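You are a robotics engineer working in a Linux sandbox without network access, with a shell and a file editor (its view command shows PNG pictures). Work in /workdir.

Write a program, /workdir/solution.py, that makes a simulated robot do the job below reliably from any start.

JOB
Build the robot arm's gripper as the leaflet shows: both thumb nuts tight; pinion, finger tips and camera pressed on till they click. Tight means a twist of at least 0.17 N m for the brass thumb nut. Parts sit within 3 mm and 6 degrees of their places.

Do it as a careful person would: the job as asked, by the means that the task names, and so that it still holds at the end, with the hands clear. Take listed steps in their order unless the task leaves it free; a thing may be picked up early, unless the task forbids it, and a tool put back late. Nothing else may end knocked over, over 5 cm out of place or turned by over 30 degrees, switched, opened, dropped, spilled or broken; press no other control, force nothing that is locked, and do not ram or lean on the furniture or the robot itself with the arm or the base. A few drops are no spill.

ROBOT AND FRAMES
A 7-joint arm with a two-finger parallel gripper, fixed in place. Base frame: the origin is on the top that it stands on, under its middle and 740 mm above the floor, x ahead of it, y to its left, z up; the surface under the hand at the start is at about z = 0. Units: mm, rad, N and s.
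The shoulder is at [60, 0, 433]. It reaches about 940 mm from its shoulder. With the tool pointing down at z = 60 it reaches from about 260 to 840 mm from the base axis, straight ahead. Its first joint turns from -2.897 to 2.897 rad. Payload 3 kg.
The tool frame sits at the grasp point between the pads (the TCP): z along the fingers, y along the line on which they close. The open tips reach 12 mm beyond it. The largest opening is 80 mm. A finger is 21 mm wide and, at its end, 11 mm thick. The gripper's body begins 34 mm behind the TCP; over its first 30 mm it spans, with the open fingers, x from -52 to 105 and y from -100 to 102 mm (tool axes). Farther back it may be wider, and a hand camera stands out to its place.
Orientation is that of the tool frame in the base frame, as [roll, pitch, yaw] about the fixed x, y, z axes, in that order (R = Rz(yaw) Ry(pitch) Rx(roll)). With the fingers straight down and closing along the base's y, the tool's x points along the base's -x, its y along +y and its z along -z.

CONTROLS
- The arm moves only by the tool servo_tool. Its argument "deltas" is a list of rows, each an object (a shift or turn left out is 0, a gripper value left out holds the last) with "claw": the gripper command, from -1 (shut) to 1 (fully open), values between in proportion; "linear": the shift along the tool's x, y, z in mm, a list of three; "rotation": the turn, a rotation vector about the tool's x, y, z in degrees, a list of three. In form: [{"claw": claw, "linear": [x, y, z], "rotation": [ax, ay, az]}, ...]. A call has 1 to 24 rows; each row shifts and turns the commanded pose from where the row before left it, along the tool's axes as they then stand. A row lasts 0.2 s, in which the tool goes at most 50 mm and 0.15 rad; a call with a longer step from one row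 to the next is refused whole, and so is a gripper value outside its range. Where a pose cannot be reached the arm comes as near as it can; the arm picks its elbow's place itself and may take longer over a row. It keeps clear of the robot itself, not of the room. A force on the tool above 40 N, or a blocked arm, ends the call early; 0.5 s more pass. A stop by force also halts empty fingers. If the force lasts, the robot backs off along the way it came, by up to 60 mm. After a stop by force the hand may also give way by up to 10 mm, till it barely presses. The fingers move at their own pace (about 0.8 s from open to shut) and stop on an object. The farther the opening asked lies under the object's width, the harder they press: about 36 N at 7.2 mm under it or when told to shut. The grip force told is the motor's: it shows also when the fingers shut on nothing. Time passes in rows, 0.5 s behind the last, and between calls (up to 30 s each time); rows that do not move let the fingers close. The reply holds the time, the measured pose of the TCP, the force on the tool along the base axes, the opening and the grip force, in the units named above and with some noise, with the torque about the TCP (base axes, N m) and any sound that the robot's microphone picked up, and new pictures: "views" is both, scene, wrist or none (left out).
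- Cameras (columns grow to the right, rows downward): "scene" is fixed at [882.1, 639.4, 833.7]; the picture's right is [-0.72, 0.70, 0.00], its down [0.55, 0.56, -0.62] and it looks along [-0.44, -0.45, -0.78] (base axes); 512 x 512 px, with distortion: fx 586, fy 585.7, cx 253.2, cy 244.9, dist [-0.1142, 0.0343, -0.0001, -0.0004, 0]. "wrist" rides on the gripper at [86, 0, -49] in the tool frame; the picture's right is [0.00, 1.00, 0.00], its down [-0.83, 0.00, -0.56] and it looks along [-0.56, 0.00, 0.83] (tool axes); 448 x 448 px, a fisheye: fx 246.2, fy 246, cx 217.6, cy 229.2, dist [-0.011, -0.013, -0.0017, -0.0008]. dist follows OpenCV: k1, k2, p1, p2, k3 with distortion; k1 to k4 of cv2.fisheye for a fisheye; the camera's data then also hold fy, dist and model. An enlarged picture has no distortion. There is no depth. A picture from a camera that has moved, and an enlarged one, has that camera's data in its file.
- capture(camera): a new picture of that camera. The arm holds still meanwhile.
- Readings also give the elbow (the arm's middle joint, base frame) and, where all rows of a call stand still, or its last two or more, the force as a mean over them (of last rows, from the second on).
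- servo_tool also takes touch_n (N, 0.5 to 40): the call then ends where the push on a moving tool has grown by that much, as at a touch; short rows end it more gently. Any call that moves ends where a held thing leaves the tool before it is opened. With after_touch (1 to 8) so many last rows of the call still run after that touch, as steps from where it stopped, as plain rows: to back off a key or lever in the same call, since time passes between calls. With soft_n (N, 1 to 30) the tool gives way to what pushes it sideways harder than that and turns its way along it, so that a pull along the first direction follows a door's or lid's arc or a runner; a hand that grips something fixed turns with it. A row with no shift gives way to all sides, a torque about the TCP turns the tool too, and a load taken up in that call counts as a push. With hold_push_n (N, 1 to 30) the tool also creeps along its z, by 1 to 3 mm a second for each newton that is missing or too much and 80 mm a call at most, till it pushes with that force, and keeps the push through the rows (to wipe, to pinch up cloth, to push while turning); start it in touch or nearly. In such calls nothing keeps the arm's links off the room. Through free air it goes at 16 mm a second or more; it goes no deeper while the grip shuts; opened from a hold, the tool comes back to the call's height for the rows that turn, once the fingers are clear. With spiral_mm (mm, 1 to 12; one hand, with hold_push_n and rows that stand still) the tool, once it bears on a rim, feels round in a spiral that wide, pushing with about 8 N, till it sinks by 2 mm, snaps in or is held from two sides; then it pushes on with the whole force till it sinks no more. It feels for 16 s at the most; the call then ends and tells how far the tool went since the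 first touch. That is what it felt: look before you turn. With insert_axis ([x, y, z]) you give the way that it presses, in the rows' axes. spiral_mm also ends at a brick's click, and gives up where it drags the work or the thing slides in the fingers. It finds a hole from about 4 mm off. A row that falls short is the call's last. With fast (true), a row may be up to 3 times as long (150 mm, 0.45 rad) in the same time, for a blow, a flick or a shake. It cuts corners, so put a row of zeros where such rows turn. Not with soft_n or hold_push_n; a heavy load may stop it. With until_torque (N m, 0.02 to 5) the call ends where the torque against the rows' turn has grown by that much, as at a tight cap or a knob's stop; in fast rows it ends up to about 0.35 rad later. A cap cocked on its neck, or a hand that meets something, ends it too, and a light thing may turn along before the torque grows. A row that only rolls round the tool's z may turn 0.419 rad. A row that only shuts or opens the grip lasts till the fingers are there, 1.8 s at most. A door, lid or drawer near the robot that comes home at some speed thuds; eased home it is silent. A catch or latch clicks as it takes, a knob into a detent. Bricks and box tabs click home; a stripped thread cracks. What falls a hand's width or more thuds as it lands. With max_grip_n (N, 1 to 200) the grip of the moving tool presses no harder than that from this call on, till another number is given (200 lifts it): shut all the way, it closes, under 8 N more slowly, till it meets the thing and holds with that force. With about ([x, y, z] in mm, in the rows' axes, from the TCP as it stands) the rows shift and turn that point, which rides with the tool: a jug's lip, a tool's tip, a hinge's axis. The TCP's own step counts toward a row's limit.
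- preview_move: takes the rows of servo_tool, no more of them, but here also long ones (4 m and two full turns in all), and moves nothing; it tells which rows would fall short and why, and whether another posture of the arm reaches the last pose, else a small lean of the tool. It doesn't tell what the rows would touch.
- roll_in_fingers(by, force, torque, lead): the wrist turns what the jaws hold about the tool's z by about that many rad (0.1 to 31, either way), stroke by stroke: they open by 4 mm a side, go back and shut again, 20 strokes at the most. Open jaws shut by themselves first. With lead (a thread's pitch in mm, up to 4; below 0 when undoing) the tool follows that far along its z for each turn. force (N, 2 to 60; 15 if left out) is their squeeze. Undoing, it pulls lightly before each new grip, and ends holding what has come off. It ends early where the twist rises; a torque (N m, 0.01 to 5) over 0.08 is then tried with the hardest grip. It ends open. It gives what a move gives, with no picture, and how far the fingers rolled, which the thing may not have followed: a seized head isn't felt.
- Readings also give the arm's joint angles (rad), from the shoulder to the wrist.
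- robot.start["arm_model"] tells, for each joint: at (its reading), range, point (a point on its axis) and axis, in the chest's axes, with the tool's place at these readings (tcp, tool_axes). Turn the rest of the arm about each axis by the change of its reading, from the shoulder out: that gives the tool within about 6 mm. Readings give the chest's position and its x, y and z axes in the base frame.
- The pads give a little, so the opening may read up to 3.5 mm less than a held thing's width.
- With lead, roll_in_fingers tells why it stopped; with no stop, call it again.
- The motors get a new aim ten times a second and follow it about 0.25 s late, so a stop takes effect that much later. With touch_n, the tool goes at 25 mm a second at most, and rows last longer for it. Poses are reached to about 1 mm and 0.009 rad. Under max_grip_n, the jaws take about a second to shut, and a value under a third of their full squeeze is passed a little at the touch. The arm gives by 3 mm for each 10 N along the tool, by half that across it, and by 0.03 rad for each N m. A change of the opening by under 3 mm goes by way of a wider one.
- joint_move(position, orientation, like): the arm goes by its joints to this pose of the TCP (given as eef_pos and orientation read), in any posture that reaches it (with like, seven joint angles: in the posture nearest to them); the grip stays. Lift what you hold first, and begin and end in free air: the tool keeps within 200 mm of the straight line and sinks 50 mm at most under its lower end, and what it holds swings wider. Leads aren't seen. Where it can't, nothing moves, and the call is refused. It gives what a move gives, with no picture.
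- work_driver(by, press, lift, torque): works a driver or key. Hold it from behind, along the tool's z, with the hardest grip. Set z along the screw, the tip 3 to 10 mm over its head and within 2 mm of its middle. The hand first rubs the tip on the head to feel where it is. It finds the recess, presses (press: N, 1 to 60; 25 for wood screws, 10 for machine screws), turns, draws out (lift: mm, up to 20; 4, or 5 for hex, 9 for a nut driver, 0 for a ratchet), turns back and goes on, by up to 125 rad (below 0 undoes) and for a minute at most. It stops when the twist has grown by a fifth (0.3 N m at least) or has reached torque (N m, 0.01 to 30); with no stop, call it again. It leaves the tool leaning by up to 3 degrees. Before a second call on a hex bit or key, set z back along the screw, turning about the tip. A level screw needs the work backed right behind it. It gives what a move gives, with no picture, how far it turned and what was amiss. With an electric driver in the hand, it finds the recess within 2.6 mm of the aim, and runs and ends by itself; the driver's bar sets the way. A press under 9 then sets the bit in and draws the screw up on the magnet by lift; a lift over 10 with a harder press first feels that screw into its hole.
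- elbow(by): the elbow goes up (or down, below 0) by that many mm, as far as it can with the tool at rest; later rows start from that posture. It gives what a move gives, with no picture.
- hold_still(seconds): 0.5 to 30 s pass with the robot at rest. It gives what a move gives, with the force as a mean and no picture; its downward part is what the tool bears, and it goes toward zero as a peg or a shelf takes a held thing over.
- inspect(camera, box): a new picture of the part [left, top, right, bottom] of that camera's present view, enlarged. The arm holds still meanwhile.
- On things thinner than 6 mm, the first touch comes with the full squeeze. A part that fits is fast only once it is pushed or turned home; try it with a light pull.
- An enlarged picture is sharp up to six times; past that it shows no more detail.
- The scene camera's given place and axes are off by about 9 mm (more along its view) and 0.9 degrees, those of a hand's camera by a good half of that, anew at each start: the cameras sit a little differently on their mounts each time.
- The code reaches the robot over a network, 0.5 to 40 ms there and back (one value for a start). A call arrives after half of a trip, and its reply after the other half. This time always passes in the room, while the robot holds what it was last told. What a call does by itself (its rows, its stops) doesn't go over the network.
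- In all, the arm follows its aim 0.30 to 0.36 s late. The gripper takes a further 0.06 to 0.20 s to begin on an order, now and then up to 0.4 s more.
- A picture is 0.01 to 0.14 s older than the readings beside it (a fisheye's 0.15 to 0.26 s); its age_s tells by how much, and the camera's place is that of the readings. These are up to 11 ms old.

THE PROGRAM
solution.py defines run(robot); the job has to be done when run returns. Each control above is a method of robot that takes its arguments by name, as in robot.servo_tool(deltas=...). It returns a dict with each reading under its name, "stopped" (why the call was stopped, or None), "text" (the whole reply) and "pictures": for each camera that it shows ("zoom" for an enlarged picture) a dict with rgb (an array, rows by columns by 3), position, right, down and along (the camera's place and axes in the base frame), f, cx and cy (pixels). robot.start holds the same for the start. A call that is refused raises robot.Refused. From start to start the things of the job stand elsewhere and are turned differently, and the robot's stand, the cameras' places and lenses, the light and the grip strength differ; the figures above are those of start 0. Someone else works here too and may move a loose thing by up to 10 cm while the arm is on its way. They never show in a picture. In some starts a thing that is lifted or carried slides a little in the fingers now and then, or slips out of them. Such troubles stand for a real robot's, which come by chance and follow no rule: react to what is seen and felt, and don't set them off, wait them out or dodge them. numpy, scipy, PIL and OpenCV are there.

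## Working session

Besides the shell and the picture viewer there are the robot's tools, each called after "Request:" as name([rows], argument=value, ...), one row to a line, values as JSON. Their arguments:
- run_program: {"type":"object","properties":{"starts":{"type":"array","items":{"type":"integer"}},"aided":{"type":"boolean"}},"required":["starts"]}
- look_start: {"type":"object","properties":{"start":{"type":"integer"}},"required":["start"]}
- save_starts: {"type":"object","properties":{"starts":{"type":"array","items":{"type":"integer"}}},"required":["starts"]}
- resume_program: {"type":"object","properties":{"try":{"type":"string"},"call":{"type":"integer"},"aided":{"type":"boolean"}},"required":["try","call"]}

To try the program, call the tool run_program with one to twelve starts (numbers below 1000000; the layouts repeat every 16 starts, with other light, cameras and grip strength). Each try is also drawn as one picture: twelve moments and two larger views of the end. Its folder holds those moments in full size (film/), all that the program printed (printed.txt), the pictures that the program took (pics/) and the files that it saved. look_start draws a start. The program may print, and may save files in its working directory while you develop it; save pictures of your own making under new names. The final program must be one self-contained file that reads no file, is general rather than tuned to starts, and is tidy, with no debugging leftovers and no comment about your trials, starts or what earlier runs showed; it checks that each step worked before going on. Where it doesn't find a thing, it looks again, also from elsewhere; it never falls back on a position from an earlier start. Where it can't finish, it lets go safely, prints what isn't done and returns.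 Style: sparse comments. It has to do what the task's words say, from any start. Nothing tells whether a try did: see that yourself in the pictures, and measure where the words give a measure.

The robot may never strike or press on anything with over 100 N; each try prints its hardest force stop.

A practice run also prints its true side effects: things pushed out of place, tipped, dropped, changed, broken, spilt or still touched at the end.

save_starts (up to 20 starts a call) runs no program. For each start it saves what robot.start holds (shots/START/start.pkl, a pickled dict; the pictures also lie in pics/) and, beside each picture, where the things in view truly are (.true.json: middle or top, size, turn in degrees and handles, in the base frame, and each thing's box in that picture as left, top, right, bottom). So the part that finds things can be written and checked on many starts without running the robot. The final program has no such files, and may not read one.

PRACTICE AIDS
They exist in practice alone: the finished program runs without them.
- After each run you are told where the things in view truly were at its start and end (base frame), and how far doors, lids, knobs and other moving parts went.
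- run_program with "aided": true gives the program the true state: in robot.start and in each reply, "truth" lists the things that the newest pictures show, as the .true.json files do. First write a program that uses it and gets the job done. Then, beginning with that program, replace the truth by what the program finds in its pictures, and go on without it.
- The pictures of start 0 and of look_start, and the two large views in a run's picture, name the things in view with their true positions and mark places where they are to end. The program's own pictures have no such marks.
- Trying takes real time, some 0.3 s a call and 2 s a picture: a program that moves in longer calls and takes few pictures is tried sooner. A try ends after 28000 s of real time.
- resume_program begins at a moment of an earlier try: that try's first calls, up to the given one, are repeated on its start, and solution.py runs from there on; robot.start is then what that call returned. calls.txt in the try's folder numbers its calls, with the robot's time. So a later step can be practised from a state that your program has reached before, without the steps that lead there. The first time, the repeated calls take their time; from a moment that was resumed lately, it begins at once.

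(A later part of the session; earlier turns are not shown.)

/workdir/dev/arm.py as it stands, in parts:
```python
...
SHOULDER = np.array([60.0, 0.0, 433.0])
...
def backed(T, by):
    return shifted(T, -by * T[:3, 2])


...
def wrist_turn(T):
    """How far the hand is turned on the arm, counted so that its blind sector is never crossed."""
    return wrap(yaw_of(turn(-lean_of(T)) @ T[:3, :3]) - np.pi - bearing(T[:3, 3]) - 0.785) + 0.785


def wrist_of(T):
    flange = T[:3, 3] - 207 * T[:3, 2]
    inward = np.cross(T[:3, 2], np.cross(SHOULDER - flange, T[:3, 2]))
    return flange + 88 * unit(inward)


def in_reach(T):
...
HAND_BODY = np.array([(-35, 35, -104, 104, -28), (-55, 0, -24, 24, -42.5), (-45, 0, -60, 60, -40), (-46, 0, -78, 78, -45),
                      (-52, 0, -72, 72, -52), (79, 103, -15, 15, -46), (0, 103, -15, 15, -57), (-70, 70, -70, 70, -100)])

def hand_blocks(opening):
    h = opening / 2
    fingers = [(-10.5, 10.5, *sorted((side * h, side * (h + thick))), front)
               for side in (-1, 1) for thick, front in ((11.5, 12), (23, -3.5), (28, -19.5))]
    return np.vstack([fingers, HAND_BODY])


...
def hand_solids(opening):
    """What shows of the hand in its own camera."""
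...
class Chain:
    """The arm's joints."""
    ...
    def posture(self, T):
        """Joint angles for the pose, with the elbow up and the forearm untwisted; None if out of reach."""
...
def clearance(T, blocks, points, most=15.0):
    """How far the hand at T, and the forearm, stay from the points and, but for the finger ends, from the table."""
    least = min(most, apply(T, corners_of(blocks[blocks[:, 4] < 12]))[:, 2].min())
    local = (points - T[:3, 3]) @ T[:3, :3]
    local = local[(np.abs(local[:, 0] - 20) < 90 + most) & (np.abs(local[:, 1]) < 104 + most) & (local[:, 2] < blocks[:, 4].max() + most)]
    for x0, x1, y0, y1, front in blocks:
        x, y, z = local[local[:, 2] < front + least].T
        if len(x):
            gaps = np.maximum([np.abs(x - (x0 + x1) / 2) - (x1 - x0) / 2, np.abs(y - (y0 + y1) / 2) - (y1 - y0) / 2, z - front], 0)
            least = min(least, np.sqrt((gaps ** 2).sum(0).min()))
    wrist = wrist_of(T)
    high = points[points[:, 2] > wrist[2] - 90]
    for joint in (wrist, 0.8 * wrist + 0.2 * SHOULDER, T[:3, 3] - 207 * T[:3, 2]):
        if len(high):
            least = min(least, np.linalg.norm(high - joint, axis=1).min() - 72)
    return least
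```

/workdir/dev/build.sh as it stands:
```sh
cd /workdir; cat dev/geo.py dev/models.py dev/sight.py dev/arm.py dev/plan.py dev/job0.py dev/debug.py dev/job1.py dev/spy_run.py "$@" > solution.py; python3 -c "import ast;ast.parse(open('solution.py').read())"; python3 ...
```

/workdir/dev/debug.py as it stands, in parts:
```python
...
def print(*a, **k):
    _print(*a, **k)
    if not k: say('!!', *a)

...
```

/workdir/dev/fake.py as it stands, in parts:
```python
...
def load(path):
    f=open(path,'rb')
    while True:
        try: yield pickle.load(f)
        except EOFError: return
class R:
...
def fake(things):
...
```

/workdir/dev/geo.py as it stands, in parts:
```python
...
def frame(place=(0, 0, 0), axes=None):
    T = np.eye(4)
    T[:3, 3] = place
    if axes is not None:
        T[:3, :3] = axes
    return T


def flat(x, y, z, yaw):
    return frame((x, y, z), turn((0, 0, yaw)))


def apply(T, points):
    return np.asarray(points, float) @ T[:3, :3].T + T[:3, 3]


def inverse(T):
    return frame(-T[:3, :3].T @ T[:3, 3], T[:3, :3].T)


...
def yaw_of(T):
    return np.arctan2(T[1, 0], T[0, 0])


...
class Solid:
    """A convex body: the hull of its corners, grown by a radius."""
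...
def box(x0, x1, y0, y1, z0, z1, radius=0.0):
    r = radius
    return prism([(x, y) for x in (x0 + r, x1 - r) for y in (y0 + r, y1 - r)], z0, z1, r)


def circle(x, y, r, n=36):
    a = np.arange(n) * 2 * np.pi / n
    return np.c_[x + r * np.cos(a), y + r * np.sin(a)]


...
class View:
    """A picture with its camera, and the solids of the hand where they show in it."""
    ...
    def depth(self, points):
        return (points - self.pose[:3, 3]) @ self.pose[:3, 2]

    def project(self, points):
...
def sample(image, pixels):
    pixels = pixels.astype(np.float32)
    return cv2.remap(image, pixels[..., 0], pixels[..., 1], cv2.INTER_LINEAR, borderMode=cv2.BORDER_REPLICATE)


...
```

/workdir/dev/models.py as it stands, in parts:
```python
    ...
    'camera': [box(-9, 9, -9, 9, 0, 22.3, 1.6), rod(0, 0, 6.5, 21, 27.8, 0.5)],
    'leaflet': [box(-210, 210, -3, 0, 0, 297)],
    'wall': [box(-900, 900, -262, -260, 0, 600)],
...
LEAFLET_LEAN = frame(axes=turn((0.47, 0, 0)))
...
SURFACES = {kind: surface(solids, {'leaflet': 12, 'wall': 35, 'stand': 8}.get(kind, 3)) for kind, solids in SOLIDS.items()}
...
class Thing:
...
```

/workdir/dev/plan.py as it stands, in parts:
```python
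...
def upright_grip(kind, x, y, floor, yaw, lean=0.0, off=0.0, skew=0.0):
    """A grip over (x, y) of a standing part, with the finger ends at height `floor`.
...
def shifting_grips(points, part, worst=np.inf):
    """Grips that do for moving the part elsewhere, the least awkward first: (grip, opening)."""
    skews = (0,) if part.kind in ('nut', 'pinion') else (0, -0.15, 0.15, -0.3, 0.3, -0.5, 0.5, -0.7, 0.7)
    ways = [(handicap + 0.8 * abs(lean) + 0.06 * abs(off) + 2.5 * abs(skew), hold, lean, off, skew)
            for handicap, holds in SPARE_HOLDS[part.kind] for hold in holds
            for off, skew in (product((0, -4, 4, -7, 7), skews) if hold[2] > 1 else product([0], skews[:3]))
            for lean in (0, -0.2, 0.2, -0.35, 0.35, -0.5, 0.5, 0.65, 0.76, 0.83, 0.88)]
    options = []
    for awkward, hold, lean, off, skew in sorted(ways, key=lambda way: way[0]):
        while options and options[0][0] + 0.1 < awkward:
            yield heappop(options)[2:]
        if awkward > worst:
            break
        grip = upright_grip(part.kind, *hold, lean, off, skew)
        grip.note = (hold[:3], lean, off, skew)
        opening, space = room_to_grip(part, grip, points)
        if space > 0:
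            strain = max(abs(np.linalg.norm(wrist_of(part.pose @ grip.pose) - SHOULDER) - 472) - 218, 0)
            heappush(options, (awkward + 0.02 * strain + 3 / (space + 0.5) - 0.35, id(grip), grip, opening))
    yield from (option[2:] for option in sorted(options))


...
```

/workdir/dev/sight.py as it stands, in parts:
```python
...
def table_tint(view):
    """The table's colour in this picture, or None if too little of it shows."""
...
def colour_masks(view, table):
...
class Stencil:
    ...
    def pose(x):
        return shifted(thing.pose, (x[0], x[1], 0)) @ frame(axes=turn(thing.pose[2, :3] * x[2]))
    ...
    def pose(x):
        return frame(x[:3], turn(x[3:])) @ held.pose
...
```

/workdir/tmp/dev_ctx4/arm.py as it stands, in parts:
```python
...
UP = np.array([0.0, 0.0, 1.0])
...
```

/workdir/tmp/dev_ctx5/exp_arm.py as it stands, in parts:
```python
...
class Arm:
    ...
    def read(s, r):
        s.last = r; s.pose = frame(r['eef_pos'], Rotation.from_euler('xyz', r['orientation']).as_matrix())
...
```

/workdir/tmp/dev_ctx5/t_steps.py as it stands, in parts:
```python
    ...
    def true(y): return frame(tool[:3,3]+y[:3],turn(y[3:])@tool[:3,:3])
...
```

```bash
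cd /workdir && cat dev/t_dry.py dev/fake.py dev/base.py; ls shots | tr '\n' ' '; ls shots/15 shots/15/pics; cat shots/15/pics/*scene*.true.json | head -c 3500
```

```text
# dry run of all planning with a kinematic arm: python t_dry.py jitter seed layouts...
exec(open('dev/fake.py').read())
LAY=pickle.load(open('dev/layouts.pkl','rb'))
def dry(i,jit,seed):
    rng=np.random.default_rng(seed*100+i); d=LAY[i]; notes=[]
    housing=Thing('housing',d['H']); leaflet=Thing('leaflet',d['L'])
    back=apply(inverse(housing.pose),leaflet.pose[:3,3])[1]
    b=Builder(R); arm=b.arm; room=b.room; room.housing=housing
    room.fixed+=[housing,Thing('peg',d['H']),leaflet,Thing('wall',housing.pose@flat(0,back,0,np.pi*(back>0)))]
    room.loose=[Thing(*p[:2]) for p in d['parts']]
    room.bare=cv2.morphologyEx(d['bare'].astype(np.uint8),cv2.MORPH_CLOSE,np.ones((41,41),np.uint8))>0
    for p in room.loose:
        p.pose=shifted(p.pose,(*rng.normal(0,.7,2),0))@flat(0,0,0,rng.normal(0,.02))
        if rng.random()<jit:
            tree=cKDTree(room.points(p)[:,:2])
            for _ in range(50):
                a=rng.uniform(0,6.28); q=Thing(p.kind,shifted(p.pose,rng.uniform(40,100)*np.array([np.cos(a),np.sin(a),0]))@flat(0,0,0,rng.uniform(-.5,.5)))
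                if tree.query(q.points[:,:2])[0].min()>15 and 230<np.hypot(*q.middle[:2])<860 and sample(room.bare.astype(np.float32),q.points[None,::10,:2]/CELL+220).min()>.5:
                    p.pose=q.pose; break
    def go(T,a=None):
        a=arm.chain.posture(T) if a is None else a
        if a is None: notes.append(f'UNREACH{T[:3,3].round()}')
        else: arm.angles=a
        arm.aim=arm.pose=T.copy(); return True
    arm.follow=lambda poses,**k: go(poses[-1])
    arm.swing=go
    arm.settle=go; arm.ease_off=lambda:None
    def grip(o,f=200): arm.width=o if o>0 else b.next_width
    arm.grip=grip
    class V: pass
    def look(p,h): v=V(); v.pose=arm.pose@arm.mount; return v
    arm.look=look
    def look_closer(part):
        if not b.go_and_look(part.middle,100,230,part=part): notes.append(f'NOVIEW {part.kind}{part.middle.round()}')
        return part
    b.look_closer=b.examine=look_closer
    b.survey=lambda *a:None
    b.confirm=lambda p:None
    def size_up(part,g): b.grip,b.held=g,Thing(part.kind,inverse(g.square))
    b.size_up=size_up
    pick=b.pick
    def pick2(part,g,o):
        b.next_width=g.width-1; ok=pick(part,g,o)
        notes.append((part.kind[:3] if ok else 'x')+('' if g in GRIPS[part.kind] else '*')); return ok
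    b.pick=pick2
    locate=b.locate
    def locate2(kind):
        if sum('cannot get' in n for n in notes)>2: raise GiveUp('stuck')
        return locate(kind)
    b.locate=locate2
    def insert(step,seat):
        P=seat@inverse(b.held.pose)
        if clearance(P,hand_blocks(b.grip.width+6),room.points())<.3: notes.append('TIGHTSEAT')
        go(P); arm.clicked=True; return True
    b.insert=insert; b.screw_down=lambda *a:None; b.is_seated=lambda p:True
    globals()['print']=lambda *a:notes.append('<'+' '.join(map(str,a))+'>')
    go(frame(pickle.load(open(f'shots/{i}/start.pkl','rb'))['eef_pos'],down(np.pi))); t=time.time()
    notes.append(f'g{b.gauge()(arm.pose):.0f}')
    if not b.go_and_look(housing.pose[:3,3]+30*UP,200,250): notes.append('NOFIRST')
    try:
        b.clear_surroundings()
        for s in STEPS: b.fit(s)
        res='ok'
    except GiveUp as e: res=f'FAIL {e} {[(p.kind,p.pose[:2,3].round(),round(np.degrees(yaw_of(p.pose)))) for p in room.loose if p.kind==STEPS[len(room.fitted)].kind]}'
    b.withdraw()
    del globals()['print']
    print(i,seed,res,round(time.time()-t),' '.join(notes)[:400],flush=True)
    return b
if __name__=='__main__':
    for i in sys.argv[3:]: dry(int(i),float(sys.argv[1]),int(sys.argv[2]))
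import sys,json,pickle,time
exec(''.join(open(f'dev/{n}.py').read() for n in ('geo','models','sight','arm','plan','job0')))
DEBUG=lambda **k:None
say=lambda *a:None
Scout.say=lambda *a:None
exec(open('dev/job1.py').read())
np.set_printoptions(precision=2,suppress=True,linewidth=200)
def load(path):
    f=open(path,'rb')
    while True:
        try: yield pickle.load(f)
        except EOFError: return
class R:
    start=pickle.load(open('shots/1/start.pkl','rb'))
    Refused=ValueError
def fake(things):
    b=Builder(R); arm=b.arm
    b.room.fixed=[t for t in things if t.kind in('stand','housing','peg','leaflet','wall')]
    b.room.housing=b.room.fixed[1]
    b.room.loose=[t for t in things if t not in b.room.fixed]
    def along(c):
        if len(c)>1: arm.aim=arm.pose=c[-1]; arm.angles=arm.chain.posture(c[-1]) if not np.allclose(c[0],c[-1]) else arm.angles
        return True
    def swing(T,a): arm.aim=arm.pose=T; arm.angles=a; return True
    arm.along,arm.swing=along,swing
    return b
def place(b,T): b.arm.aim=b.arm.pose=T; b.arm.angles=b.arm.chain.posture(T)
import numpy as np, cv2, pickle, json
from scipy.spatial.transform import Rotation as Rot

def pose(r):
    return np.array(r['eef_pos'], float), Rot.from_euler('xyz', r['orientation']).as_matrix()

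def down(yaw):
    # tool x along yaw
    c, s = np.cos(yaw), np.sin(yaw)
    return np.array([[c, s, 0], [s, -c, 0], [0, 0, -1.0]])

class Arm:
    def __init__(s, robot):
        s.r = robot; s.last = robot.start
        s.p, s.R = pose(s.last)
    def go(s, p, R=None, step=45, **kw):
        p = np.array(p, float); R = s.R if R is None else R
        rv = Rot.from_matrix(s.R.T @ R).as_rotvec()
        n = int(max(1, np.ceil(np.linalg.norm(p - s.p) / step), np.ceil(np.linalg.norm(rv) / 0.14)))
        rows = []
        Rk = s.R
        for i in range(n):
            rows.append({'linear': (Rk.T @ (p - s.p) / n).tolist(), 'rotation': np.degrees(rv / n).tolist()})
            Rk = Rk @ Rot.from_rotvec(rv / n).as_matrix()
        for i in range(0, n, 24):
            s.last = s.r.servo_tool(deltas=rows[i:i + 24], **kw)
        s.p, s.R = p, R
        print('go', p.round(1), s.last['eef_pos'], s.last['orientation'], s.last['stopped'])
        return s.last

def project(pic, P):
    P = np.atleast_2d(np.asarray(P, float))
    Rc = np.array([pic['right'], pic['down'], pic['along']])
    q = (P - np.array(pic['position'])) @ Rc.T
    fy = pic.get('fy', pic['f']); m = pic.get('model')
    if m == 'fisheye':
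        r = np.hypot(q[:, 0], q[:, 1]); th = np.arctan2(r, q[:, 2]); k = pic['dist']
        td = th * (1 + k[0] * th**2 + k[1] * th**4 + k[2] * th**6 + k[3] * th**8)
        xy = q[:, :2] * (td / np.maximum(r, 1e-9))[:, None]
    else:
        xy = q[:, :2] / q[:, 2:]
        if m == 'radial':
            k1, k2, p1, p2, k3 = pic['dist']; x, y = xy.T; r2 = x * x + y * y
            g = 1 + k1 * r2 + k2 * r2**2 + k3 * r2**3
            xy = np.c_[x * g + 2 * p1 * x * y + p2 * (r2 + 2 * x * x), y * g + p1 * (r2 + 2 * y * y) + 2 * p2 * x * y]
    return xy * [pic['f'], fy] + [pic['cx'], pic['cy']]

def zoom_at(robot, cam, pic, P, half):
    u, v = project(pic, P)[0]
    d = np.linalg.norm(np.array(P) - pic['position'])
    h = half / d * pic['f']
    n = pic['rgb'].shape[0]
    b = [int(max(0, u - h)), int(max(0, v - h)), int(min(n, u + h)), int(min(n, v + h))]
    return robot.inspect(camera=cam, box=b)
0 1 10 100 101 102 103 104 105 106 107 108 109 11 110 111 112 113 114 115 116 117 118 119 12 120 121 122 123 124 125 126 127 128 129 13 130 131 132 133 134 135 136 137 138 139 14 140 141 142 143 144 145 146 147 148 149 15 150 151 152 153 154 155 156 157 158 2 20 3 4 5 6 7 8 9 shots/15:
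pics
start.pkl

shots/15/pics:
000_scene.json
000_scene.png
000_scene.true.json
000_wrist.json
000_wrist.png
000_wrist.true.json
{"time_s": 0.0, "things": [{"name": "black gripper servo", "centre": [100.0, 371.0, 23.0], "size": [54.0, 20.0, 46.0], "yaw": 63.0, "tilt": 0, "foot_top_z": [0.0, 47.0], "box": [270, 191, 284, 216]}, {"name": "blue toothed jaw", "centre": [402.0, 749.0, 29.0], "size": [81.0, 39.0, 57.0], "yaw": 179.0, "tilt": 0, "foot_top_z": [0.0, 57.0], "box": [266, 363, 324, 406]}, {"name": "blue toothed jaw", "centre": [536.0, 660.0, 29.0], "size": [81.0, 39.0, 57.0], "yaw": -165.0, "tilt": 0, "foot_top_z": [0.0, 57.0], "box": [161, 368, 216, 422]}, {"name": "grey bridge plate", "centre": [221.0, 303.0, 8.0], "size": [38.0, 114.0, 16.0], "yaw": -83.0, "tilt": 0, "foot_top_z": [0.0, 16.0], "box": [193, 203, 239, 232]}, {"name": "orange pinion", "centre": [307.0, 581.0, 6.0], "size": [36.0, 36.0, 11.0], "yaw": 71.0, "tilt": 0, "foot_top_z": [0.0, 11.0], "box": [259, 295, 279, 313]}, {"name": "red finger tip", "centre": [337.0, 399.0, 12.0], "size": [15.0, 20.0, 23.0], "yaw": 131.0, "tilt": 0, "foot_top_z": [0.0, 23.0], "box": [193, 250, 203, 265]}, {"name": "red finger tip", "centre": [261.0, 131.0, 12.0], "size": [15.0, 20.0, 23.0], "yaw": -31.0, "tilt": 0, "foot_top_z": [0.0, 23.0], "box": [157, 182, 165, 194]}, {"name": "brass thumb nut", "centre": [-48.0, 295.0, 7.0], "size": [25.0, 25.0, 14.0], "yaw": 63.0, "tilt": 0, "foot_top_z": [0.0, 14.0], "box": [295, 168, 305, 176]}, {"name": "brass thumb nut", "centre": [29.0, 337.0, 7.0], "size": [25.0, 25.0, 14.0], "yaw": -124.0, "tilt": 0, "foot_top_z": [0.0, 14.0], "box": [284, 186, 294, 195]}, {"name": "green camera", "centre": [123.0, 267.0, 14.0], "size": [18.0, 18.0, 28.0], "yaw": -8.0, "tilt": 0, "foot_top_z":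 [0.0, 28.0], "box": [235, 184, 245, 198]}, {"name": "leaflet", "centre": [529.0, 298.0, 133.0], "size": [420.0, 193.0, 265.0], "yaw": -144.0, "tilt": 0, "foot_top_z": [0.0, 265.0], "box": [-22, 128, 174, 375]}]}
```

Request:
look_start(start=15)

```text
time: 0.0
eef_pos: [456.9, 320.3, 271.8]
orientation: [3.141, 0.0, -3.142]
contact_force: [-0.6, -0.3, -0.1]
moment: [0.01, 0.03, -0.03]
grip_width: 80.2
grasp_force: 0.0
joint angles: [0.667, 0.136, 0.012, 2.358, -0.003, 0.648, 0.681]
elbow: [157.4, 79.2, 734.5]
chest position: [-0.2, -0.1, 433.0]
chest axes: [[1.0, 0.0, 0.0], [0.0, 1.0, 0.0], [0.0, 0.0, 1.0]]
pictures: runs/040_start15/pics/000_scene.png, runs/040_start15/pics/000_wrist.png
```

View /workdir/runs/040_start15/pics/000_scene.png

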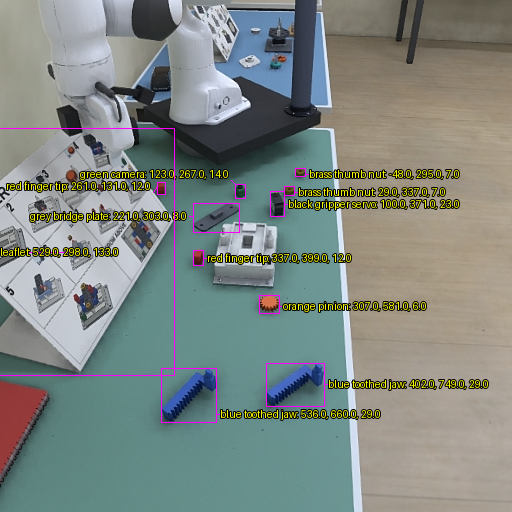

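```bash
cd /workdir && cat dev/mk_layouts.py; python3 - <<'E'
import json,glob
for i in range(16):
    t=json.load(open(f'shots/{i}/pics/000_scene.true.json'))['things']
    print(i,[(x['name'],x['centre'],x['yaw']) for x in t if x['name'] in('leaflet',) or 'hous' in x['name']])
E
ls runs | tr '\n' ' '
```

```text
import sys,json,pickle,time
exec(''.join(open(f'dev/{n}.py').read() for n in ('geo','models','sight')))
OFF={'servo':((-10,0),np.pi),'jaw':((-35.6,11.4),0)}
NAME={'servo':'servo','jaw':'jaw','plate':'bridge','pinion':'pinion','tip':'tip','nut':'nut','camera':'camera','leaflet':'leaflet'}
out={}
for i in range(16):
    s=pickle.load(open(f'shots/{i}/start.pkl','rb')); v=View(s['pictures']['scene'])
    tb=table_tint(v); H=refine(v,find_housing(v,tb),reaches=(4,3,2,2)); L=find_leaflet(v,tb,H)
    parts=spot(v,tb,H.blocks+L.blocks+Thing('stand',np.eye(4)).blocks)
    T=[]
    for t in json.load(open(f'shots/{i}/pics/000_scene.true.json'))['things']:
        k=NAME[t['name'].split()[-1]]
        if k=='leaflet': continue
        o,dy=OFF.get(k,((0,0),0)); T.append(Thing(k,flat(*t['centre'][:2],0,np.radians(t['yaw'])+dy)@frame((-o[0],-o[1],0))))
    A=[];B=[]
    for t in T:
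        c=[p for p in parts if p.kind==t.kind and np.linalg.norm(p.middle-t.middle)<45 and p.score>.5]
        if c: A.append([*c[0].middle[:2],1]); B.append(t.middle[:2])
    M=np.linalg.lstsq(np.array(A),np.array(B),rcond=None)[0]
    h=np.r_[H.pose[:2,3],1]@M; yaw=np.round(yaw_of(H.pose)/(np.pi/4))*np.pi/4
    if (L.pose[:2,3]-h)@(-np.sin(yaw),np.cos(yaw))>0: yaw+=np.pi
    l=np.r_[L.pose[:2,3],1]@M; L.pose[:2,3]=l
    bare=ground_map(v,colour_masks(v,tb)['table'])>.5
    out[i]=dict(H=flat(*h,0,yaw),L=L.pose,parts=[(t.kind,t.pose) for t in T],bare=bare); print(i,h.round(),round(np.degrees(yaw)))
pickle.dump(out,open('dev/layouts.pkl','wb'))
0 [('leaflet', [388.0, -107.0, 133.0], 180.0)]
1 []
2 []
3 []
4 []
5 []
6 []
7 [('leaflet', [594.0, 68.0, 133.0], -135.0)]
8 []
9 [('leaflet', [543.0, -173.0, 133.0], -167.0)]
10 []
11 [('leaflet', [527.0, -66.0, 133.0], -180.0)]
12 [('leaflet', [515.0, -139.0, 133.0], -179.0)]
13 []
14 [('leaflet', [563.0, -111.0, 133.0], 174.0)]
15 [('leaflet', [529.0, 298.0, 133.0], -144.0)]
002_start0 003_start0 004_start0 005_start5 006_start0 007_start0 008_start0 009_start0 010_start0 011_start0 012_start0 013_start0 014_start1 014_start7 015_start1 016_start0 017_start6 018_start2 019_start2 020_start2 021_start5 022_start2 023_start2 024_start7 025_start2 025_start7 026_start2 026_start7 027_start2 028_start2 029_start2 029_start9 030_start9 031_start9 032_start9 033_start16 033_start20 033_start21 033_start26 037_start0 038_start33 038_start35 038_start36 038_start38 039_start15 040_start15 
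```

```bash
cd /workdir && cat > tmp/l15.py <<'E'
exec(open('dev/fake.py').read())
LAY=pickle.load(open('dev/layouts.pkl','rb')); d=LAY[15]
housing=Thing('housing',d['H']); leaflet=Thing('leaflet',d['L'])
print(leaflet.pose[:3,3], np.degrees(yaw_of(leaflet.pose)))
leaflet=Thing('leaflet',flat(472.3,376.1,0,np.radians(36))@LEAFLET_LEAN)
stand=Thing('stand',np.eye(4))
part=[Thing(*p) for p in d['parts'] if p[0]=='tip'][1]; print(part.middle)
ch=Chain(R.start)
for k in range(4):
  for lean in (0,-.2,.2,-.35,.35,-.5,.5,.65,.76,.88):
    g=upright_grip('tip',0,0,7,k*np.pi/2,lean); T=part.pose@g.pose
    a=ch.posture(T)
    print(k,lean,'wt',round(wrist_turn(T),2),'span',round(np.linalg.norm(wrist_of(T)-SHOULDER)),in_reach(T),in_reach(backed(T,36)),None if a is None else a.round(2),'leaf',round(clearance(T,hand_blocks(g.span+14),leaflet.points),1),'stand',round(clearance(T,hand_blocks(g.span+14),stand.points),1))
print(ch.limits)
E
python3 tmp/l15.py
```

```text
[474.71 375.07   0.  ] 36.0
[261.  131.   11.6]
0 0 wt 2.02 span 257 False True None leaf 0.0 stand 15.0
0 -0.2 wt 2.03 span 264 True True [ 0.06  0.76  0.35  2.87  0.25 -0.34 -2.5 ] leaf 0.0 stand 15.0
0 0.2 wt 2.02 span 253 False False None leaf 2.2 stand 5.2
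0 -0.35 wt 2.03 span 276 True True [-0.12  0.75  0.46  2.82  0.43 -0.14 -2.75] leaf 0.0 stand 15.0
0 0.35 wt 2.01 span 252 False False None leaf 4.7 stand 0.0
0 -0.5 wt 2.04 span 293 True True [-0.17  0.73  0.46  2.76  0.54  0.08 -2.91] leaf 0.0 stand 13.6
0 0.5 wt 2.01 span 253 False False None leaf 7.1 stand 0.0
0 0.65 wt 2.01 span 259 False False [ 2.16  1.21 -0.7   2.87 -0.43 -0.4  -0.53] leaf 7.1 stand 0.0
0 0.76 wt 2.0 span 266 False False [ 2.27  1.23 -0.73  2.84 -0.56 -0.26 -0.34] leaf 9.2 stand 0.0
0 0.88 wt 2.0 span 277 False False [ 2.3   1.21 -0.72  2.79 -0.71 -0.08 -0.15] leaf 7.4 stand 0.0
1 0 wt 3.59 span 257 False False None leaf 4.5 stand 7.1
1 -0.2 wt 3.59 span 272 False False [ 0.8   0.69 -0.15  2.85 -0.13 -0.21 -3.38] leaf 0.0 stand 13.1
1 0.2 wt 3.6 span 252 False False None leaf 15.0 stand 0.0
1 -0.35 wt 3.59 span 293 False False [ 0.85  0.65 -0.18  2.79 -0.19  0.05 -3.29] leaf -3.0 stand 15.0
1 0.35 wt 3.6 span 254 False False None leaf 15.0 stand 0.0
1 -0.5 wt 3.59 span 319 False False [ 0.85  0.64 -0.16  2.7  -0.22  0.28 -3.25] leaf -6.4 stand 13.6
1 0.5 wt 3.6 span 256 False False None leaf 15.0 stand 0.0
1 0.65 wt 3.6 span 251 False False None leaf 15.0 stand 0.0
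1 0.76 wt 3.6 span 248 False False None leaf 15.0 stand 0.0
1 0.88 wt 3.6 span 249 False False None leaf 7.4 stand 0.0
2 0 wt -1.12 span 257 False True None leaf 0.0 stand 15.0
2 -0.2 wt -1.12 span 253 False False None leaf 2.2 stand 1.8
2 0.2 wt -1.11 span 264 True True [ 0.06  0.76  0.35  2.87  0.25 -0.34  0.64] leaf 0.0 stand 15.0
2 -0.35 wt -1.13 span 252 False False None leaf 4.7 stand 0.0
2 0.35 wt -1.11 span 276 True True [-0.12  0.75  0.46  2.82  0.43 -0.14  0.39] leaf 0.0 stand 15.0
2 -0.5 wt -1.13 span 253 False False [ 1.81  1.07 -0.51  2.91 -0.   -0.54  2.04] leaf 7.1 stand 0.0
2 0.5 wt -1.11 span 293 True True [-0.17  0.73  0.46  2.76  0.54  0.08  0.23] leaf 0.0 stand 15.0
2 0.65 wt -1.1 span 315 True True [-0.18  0.73  0.41  2.69  0.54  0.3   0.18] leaf 0.0 stand 15.0
2 0.76 wt -1.1 span 334 True True [-0.19  0.74  0.37  2.64  0.51  0.45  0.18] leaf 3.5 stand 15.0
2 0.88 wt -1.1 span 356 True True [-0.21  0.78  0.34  2.57  0.47  0.61  0.17] leaf 5.8 stand 7.4
3 0 wt 0.45 span 257 False True None leaf 13.3 stand 7.1
3 -0.2 wt 0.45 span 252 False False None leaf 15.0 stand 0.0
3 0.2 wt 0.45 span 272 True True [ 0.8   0.69 -0.15  2.85 -0.13 -0.21 -0.24] leaf 0.0 stand 13.1
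3 -0.35 wt 0.46 span 254 False False None leaf 15.0 stand 0.0
3 0.35 wt 0.45 span 293 True True [ 0.85  0.65 -0.18  2.79 -0.19  0.05 -0.15] leaf -3.0 stand 15.0
3 -0.5 wt 0.46 span 256 False False None leaf 13.6 stand 0.0
3 0.5 wt 0.45 span 319 True True [ 0.85  0.64 -0.16  2.7  -0.22  0.28 -0.11] leaf -6.4 stand 15.0
3 0.65 wt 0.44 span 348 True True [ 0.86  0.67 -0.14  2.61 -0.21  0.5  -0.1 ] leaf -4.8 stand 15.0
3 0.76 wt 0.44 span 372 True True [ 0.87  0.7  -0.13  2.53 -0.19  0.66 -0.1 ] leaf -4.4 stand 15.0
3 0.88 wt 0.44 span 398 True True [ 0.9   0.75 -0.14  2.45 -0.16  0.81 -0.11] leaf -5.4 stand 7.4
[[-2.86 -1.73 -2.86  0.1  -2.86 -0.58 -3.65]
 [ 2.86  1.73  2.86  3.04  2.86  3.12  2.08]]
```

```bash
cd /workdir && cat > tmp/handpic.py <<'E'
exec(open('dev/fake.py').read())
tiles=[]
for i in (0,2,3,6,13,15):
    s=pickle.load(open(f'shots/{i}/start.pkl','rb')); v=View(s['pictures']['scene'])
    T=frame(s['eef_pos'],Rotation.from_euler('xyz',s['orientation']).as_matrix())
    c=v.project(apply(T,(0,0,-110)))[0]; k=2.5
    M=np.float32([[k,0,250-k*c[0]],[0,k,250-k*c[1]]])
    im=cv2.warpAffine(v.rgb,M,(500,500),flags=cv2.INTER_CUBIC)
    for z,r,col in ((-100,70,(255,0,0)),(-150,70,(255,255,0)),(-207,72,(0,255,0))):
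        p=(v.project(apply(T,np.c_[circle(0,0,r),np.full(36,z)]))-c)*k+250
        cv2.polylines(im,[p.astype(np.int32)],True,col,1)
    tiles.append(im)
cv2.imwrite('tmp/hand.png',np.vstack([np.hstack(tiles[:3]),np.hstack(tiles[3:])])[...,::-1])
E
python3 tmp/handpic.py
```

```text
(no output)
```

View /workdir/tmp/hand.png

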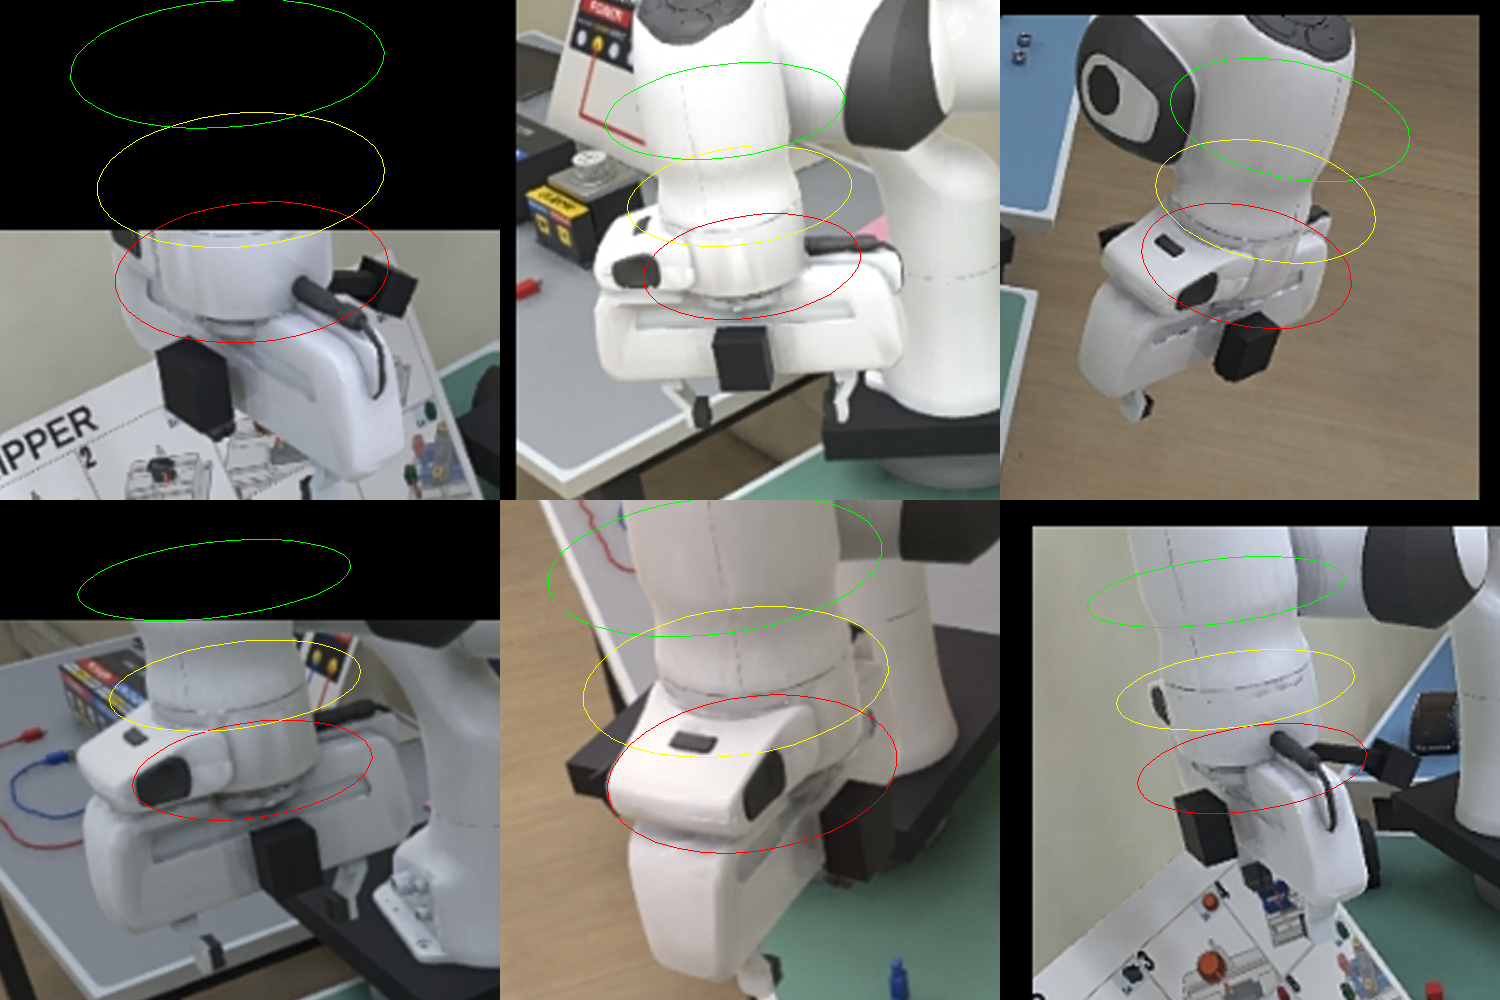

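```bash
cd /workdir && ls runs/038_start33 runs/038_start33/pics | head -40; cat > tmp/leaf0.py <<'E'
exec(open('dev/fake.py').read())
import glob
for r in ['038_start33','038_start35','038_start36','038_start38','033_start16','033_start21','033_start26','032_start9','026_start7','029_start2']:
    try: L=list(load(f'runs/{r}/log.pkl'))
    except Exception as e: print(r,e); continue
    tr=[t for e in L for t in e.get('truth',[]) if t['name']=='leaflet'][:1]
    sv=[e for e in L if 'survey' in e]
    lf=[f for f in sv[0]['fixed'] if f[0]=='leaflet'][0][1]
    print(r,len(sv),lf[:2,3].round(),np.degrees(yaw_of(lf)).round(1),[(t['centre'],t['yaw']) for t in tr])
E
python3 tmp/leaf0.py; grep -l leaflet shots/*/pics/*wrist.true.json | wc -l
```

```text
runs/038_start33:
calls.txt
film
film.png
log.pkl
pics
printed.txt
say.txt
solution.py
spy.txt

runs/038_start33/pics:
000_scene.json
000_scene.png
000_wrist.json
000_wrist.png
004_wrist.json
004_wrist.png
007_zoom.json
007_zoom.png
011_zoom.json
011_zoom.png
015_zoom.json
015_zoom.png
018_zoom.json
018_zoom.png
022_zoom.json
022_zoom.png
026_zoom.json
026_zoom.png
029_zoom.json
029_zoom.png
033_wrist.json
033_wrist.png
037_wrist.json
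037_wrist.png
040_wrist.json
040_wrist.png
044_zoom.json
044_zoom.png
038_start33 30 [418. -16.] -1.0 [([434.0, -116.0, 133.0], 177.0)]
038_start35 18 [ 305. -426.] -49.9 [([214.0, -469.0, 133.0], 132.0)]
038_start36 15 [588.   8.] 0.1 [([585.0, -87.0, 133.0], -178.0)]
038_start38 16 [474.  34.] -178.8 [([476.0, 128.0, 133.0], -1.0)]
033_start16 21 [382.  -7.] -0.5 []
033_start21 15 [534. -58.] 8.0 []
033_start26 20 [462. -63.] -6.1 []
032_start9 4 [526. -81.] 12.7 []
026_start7 18 [532. 145.] 45.0 []
029_start2 14 [287. 396.] -138.7 []
45
```

```bash
cd /workdir && cat > tmp/leaf1.py <<'E'
exec(open('dev/fake.py').read())
def V(d):
    v=View(d['picture']); v.pose=d['pose']; v.tool=d['tool']; v.hand=[(s,v.tool) for s in hand_solids(d['width'] or 80)]; return v
rows=[]
for r in ['038_start33','038_start35','038_start36','038_start38']:
    L=list(load(f'runs/{r}/log.pkl'))
    t=[t for e in L for t in e.get('truth',[]) if t['name']=='leaflet'][0]
    P=flat(*t['centre'][:2],0,np.radians(t['yaw'])+np.pi)@frame((0,96.5,0))@LEAFLET_LEAN
    sv=[e for e in L if 'survey' in e]
    views=[V([e for e in L if 'views' in e][0]['views'][0])]+[V(e['survey']) for e in sv[:3]]
    lf=[f for f in sv[0]['fixed'] if f[0]=='leaflet'][0][1]
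    tiles=[]
    for v in views:
        im=v.rgb.copy()
        for T,col in ((P,(255,0,0)),(lf,(0,0,255))):
            c=np.array([(-210,0,0),(210,0,0),(210,0,297),(-210,0,297),(-210,0,0)],float)
            pts=apply(T,np.concatenate([np.linspace(a,b,40) for a,b in zip(c,c[1:])]))
            for p,dp in zip(v.project(pts),v.depth(pts)):
                if dp>20: cv2.circle(im,tuple(p.round().astype(int).tolist()),1,col,-1)
        tiles.append(cv2.resize(im,(448,448)))
    rows.append(np.hstack(tiles))
cv2.imwrite('tmp/leaf.png',np.vstack(rows)[...,::-1])
E
python3 tmp/leaf1.py
```

```text
(no output)
```

View /workdir/tmp/leaf.png

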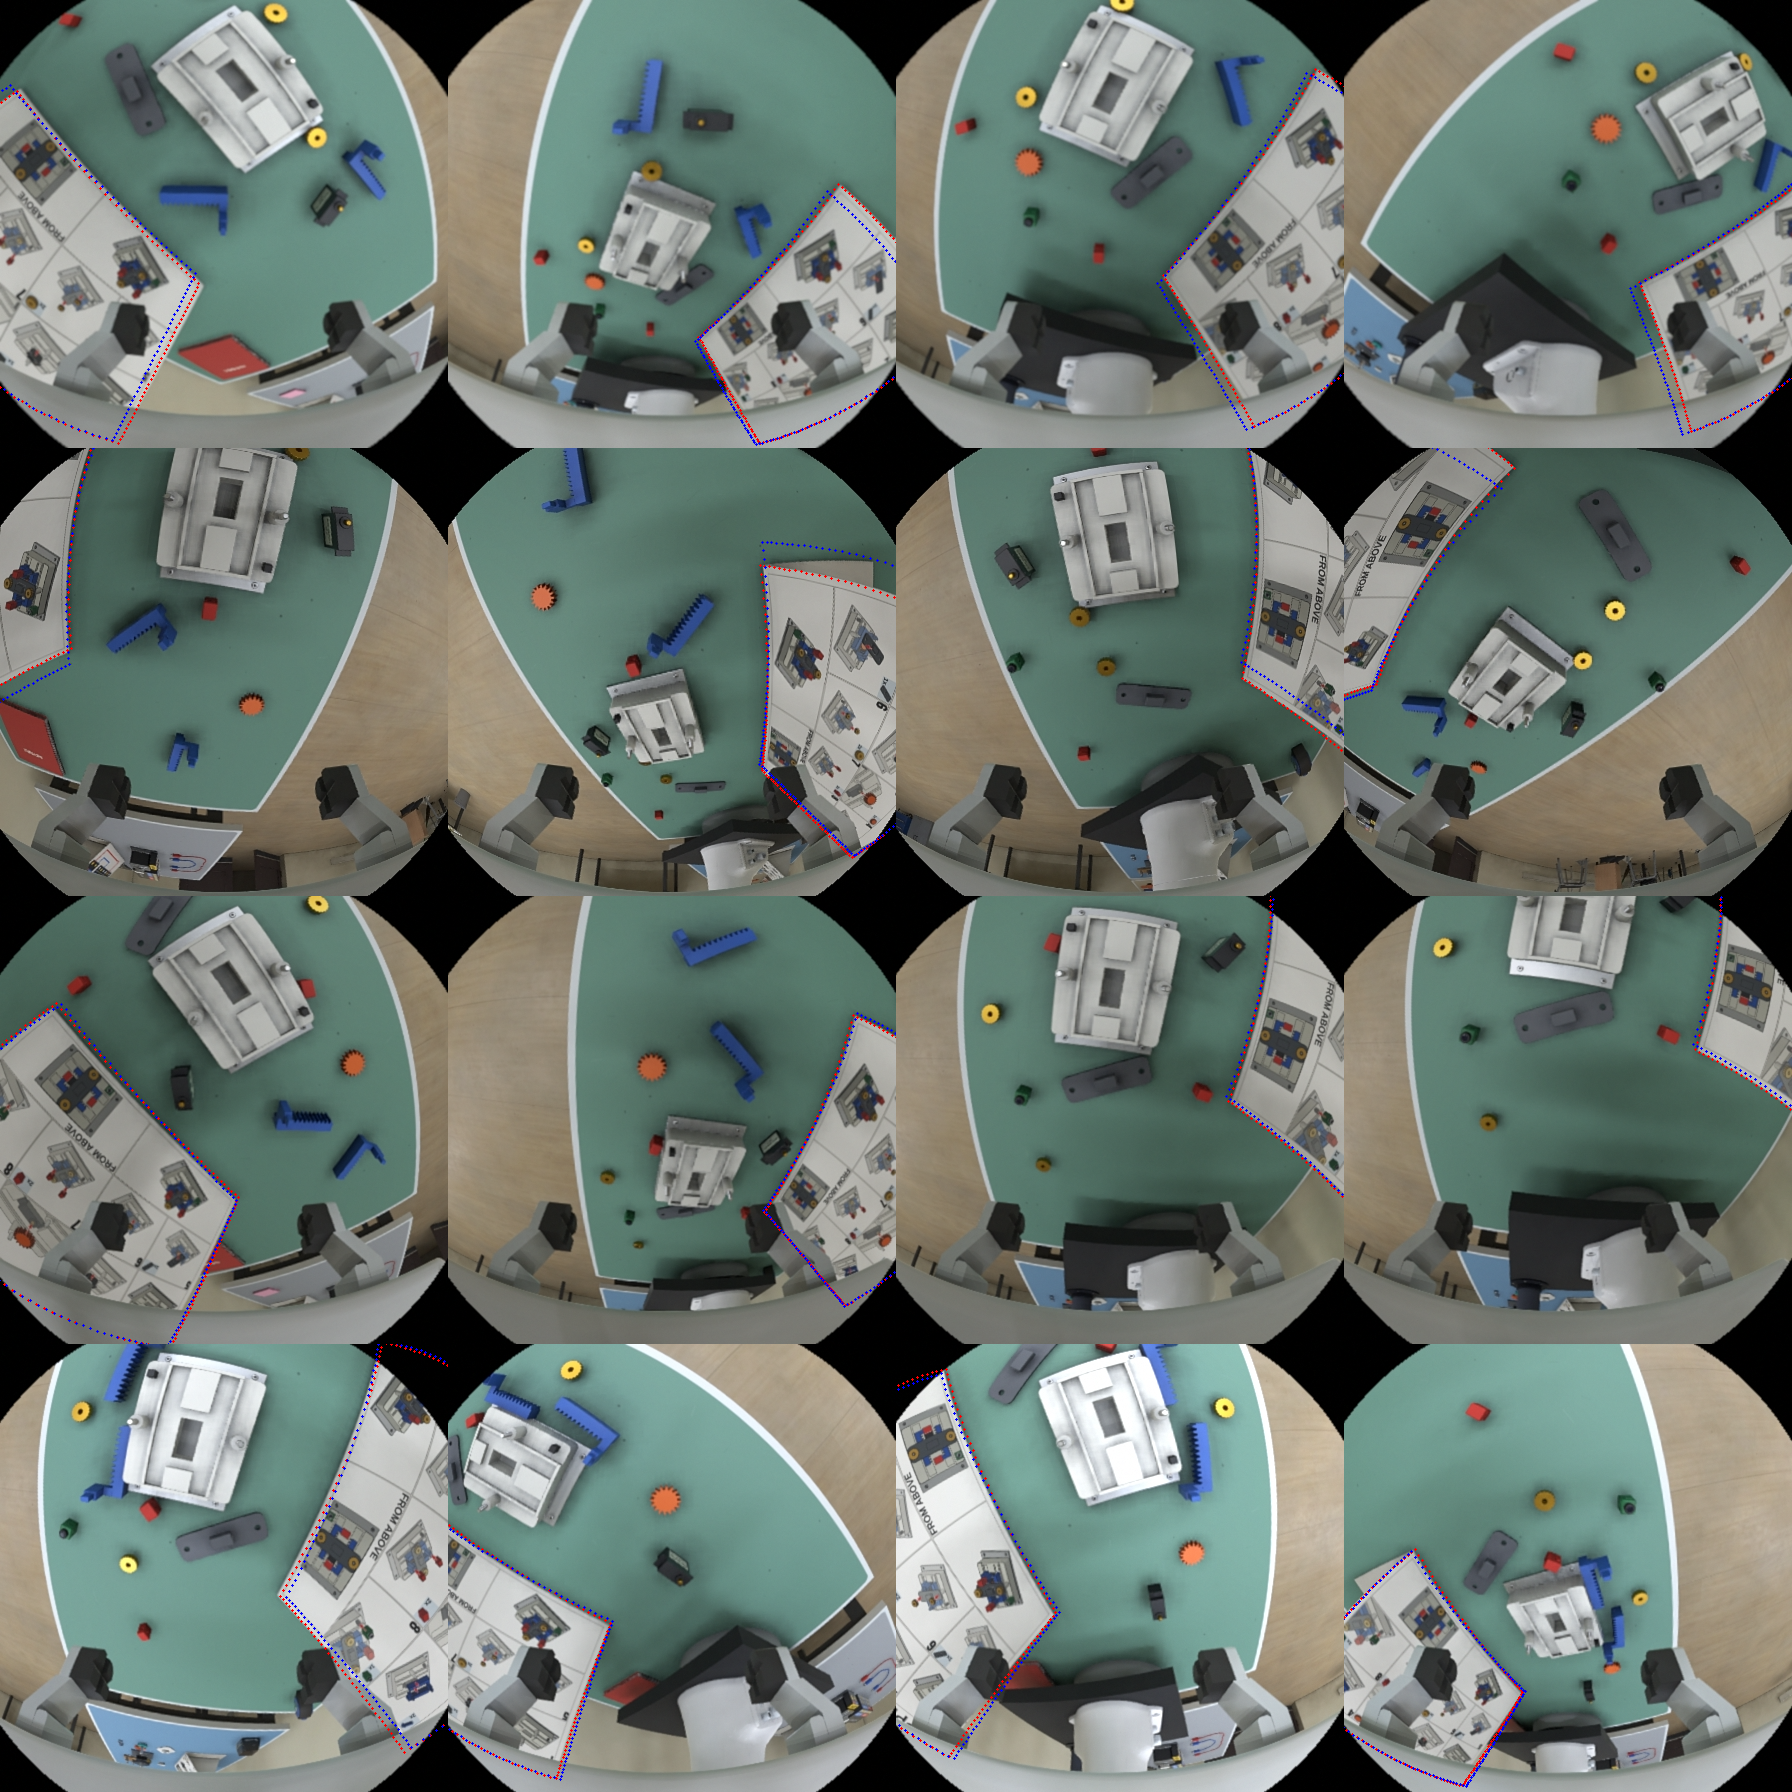

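```bash
cd /workdir && mkdir -p tmp/dev_ctx6 && cp dev/*.py tmp/dev_ctx6/ && python3 - <<'E'
import re
def sub(path,a,b):
    s=open(path).read(); assert s.count(a)==1,(path,a,s.count(a)); open(path,'w').write(s.replace(a,b))
sub('dev/arm.py',"(-70, 70, -70, 70, -100)","(-55, 55, -45, 45, -95)")
sub('dev/arm.py',"""    for joint in (wrist, 0.8 * wrist + 0.2 * SHOULDER, T[:3, 3] - 207 * T[:3, 2]):
        if len(high):
            least = min(least, np.linalg.norm(high - joint, axis=1).min() - 72)
    return least""","""    for joint, radius in ((wrist, 72), (0.8 * wrist + 0.2 * SHOULDER, 72), (T[:3, 3] - 207 * T[:3, 2], 60)):
        least = min(least, np.linalg.norm(high - joint, axis=1).min(initial=np.inf) - radius)
    return least""")
sub('dev/models.py',"'leaflet': [box(-210, 210, -3, 0, 0, 297)],","'leaflet': [Solid([(x, y, z) for x in (-210, 210) for y, z in ((0, 0), (0, 297), (-172, 87.4))])],")
sub('dev/plan.py',"for lean in (0, -0.2, 0.2, -0.35,","for lean in (0, -0.1, 0.1, -0.2, 0.2, -0.35,")
open('dev/sight.py','a').write('''

def refine_leaflet(views, table, leaflet):
    """The leaflet's pose at which the table shows just outside its rim and not inside it."""
    rim = np.array([(x, 0, 0) for x in range(-200, 201, 20)] + [(x, 0, z) for x in (-210, 210) for z in range(10, 120, 10)], float)
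    outward = np.where(rim[:, 2:] > 0, rim * (1 / 210, 0, 0), -UP)
    margins = np.multiply.outer((2, 4, 8, 16, 32), outward)
    greens = [np.pad(colour_masks(view, table)['table'] * 2 - np.float32(1), 1) for view in views]
    facing = [((apply(inverse(leaflet.pose), view.pose[:3, 3]) - rim) * outward).sum(1) < 0 for view in views]

    def contrast(pose):
        sides = apply(pose, np.concatenate([rim + margins, rim - margins]))
        shown = [sample(green, view.project(sides.reshape(-1, 3)).reshape(10, -1, 2) + 1) for view, green in zip(views, greens)]
        return sum((np.maximum(s[:5], 0) * np.maximum(-s[5:], 0))[:, seen].sum() for s, seen in zip(shown, facing))

    foot = leaflet.pose @ inverse(LEAFLET_LEAN)
    for step in (16, 8, 8, 4, 4, 2, 1):
        foot = max((foot @ flat(step * x, step * y / 3, 0, step * a / 400) for x, y, a in product((0, -1, 1), repeat=3)),
                   key=lambda T: contrast(T @ LEAFLET_LEAN))
    return foot @ LEAFLET_LEAN
''')
E
cat > tmp/leaf2.py <<'E'
exec(open('dev/fake.py').read())
def V(d):
    v=View(d['picture']); v.pose=d['pose']; v.tool=d['tool']; v.hand=[(s,v.tool) for s in hand_solids(d['width'] or 80)]; return v
TR={'033_start16':((388,-107),180),'032_start9':((543,-173),-167),'026_start7':((594,68),-135)}
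for r in ['038_start33','038_start35','038_start36','038_start38','033_start16','032_start9','026_start7']:
    L=list(load(f'runs/{r}/log.pkl'))
    c,y=TR.get(r) or [(t['centre'],t['yaw']) for e in L for t in e.get('truth',[]) if t['name']=='leaflet'][0]
    P=flat(*c[:2],0,np.radians(y)+np.pi)@frame((0,96.5,0))
    sv=[e for e in L if 'survey' in e]
    views=[V(e['survey']) for e in sv[:3]]
    lf=[f for f in sv[0]['fixed'] if f[0]=='leaflet'][0][1]
    err=lambda Q:(inverse(P)@Q)[:2,3].round(1).tolist()+[np.degrees(yaw_of(inverse(P)@Q)).round(1)]
    t=time.time()
    print(r,err(lf),*[err(refine_leaflet(views,table_tint(views[-1]),Thing('leaflet',Q))) for Q in (lf,P@flat(35,-8,0,.05)@LEAFLET_LEAN,P@flat(-35,8,0,-.05)@LEAFLET_LEAN)],round(time.time()-t,1))
print(len(SURFACES['leaflet']))
E
python3 tmp/leaf2.py
```

```text
038_start33 [-21.3, 2.9, np.float64(2.0)] [-2.1, -0.2, np.float64(-0.1)] [-2.3, 0.6, np.float64(-0.1)] [-2.3, 0.5, np.float64(-0.1)] 1.0
038_start35 [28.9, -0.2, np.float64(-1.9)] [-0.2, -1.2, np.float64(-0.3)] [-0.3, -1.1, np.float64(-0.3)] [-0.3, -1.3, np.float64(-0.3)] 0.9
038_start36 [6.7, -1.4, np.float64(-1.9)] [-0.2, -1.5, np.float64(0.0)] [-0.3, -1.3, np.float64(0.1)] [-1.3, -1.4, np.float64(0.0)] 0.9
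038_start38 [0.7, -2.2, np.float64(2.2)] [2.7, -2.6, np.float64(0.0)] [1.8, -2.1, np.float64(0.1)] [1.7, -2.2, np.float64(0.1)] 0.9
033_start16 [-6.4, 3.9, np.float64(-0.5)] [-3.5, -0.8, np.float64(-0.4)] [42.7, -0.8, np.float64(-0.3)] [-1.3, -0.3, np.float64(-0.4)] 0.8
032_start9 [4.0, -3.4, np.float64(-0.3)] [-1.0, -1.6, np.float64(-0.0)] [-1.3, -1.3, np.float64(0.1)] [-1.3, -1.4, np.float64(0.1)] 0.8
026_start7 [10.2, 2.0, np.float64(0.0)] [0.2, -2.0, np.float64(-0.2)] [0.8, -1.8, np.float64(-0.3)] [0.7, -1.8, np.float64(-0.3)] 0.8
2864
```

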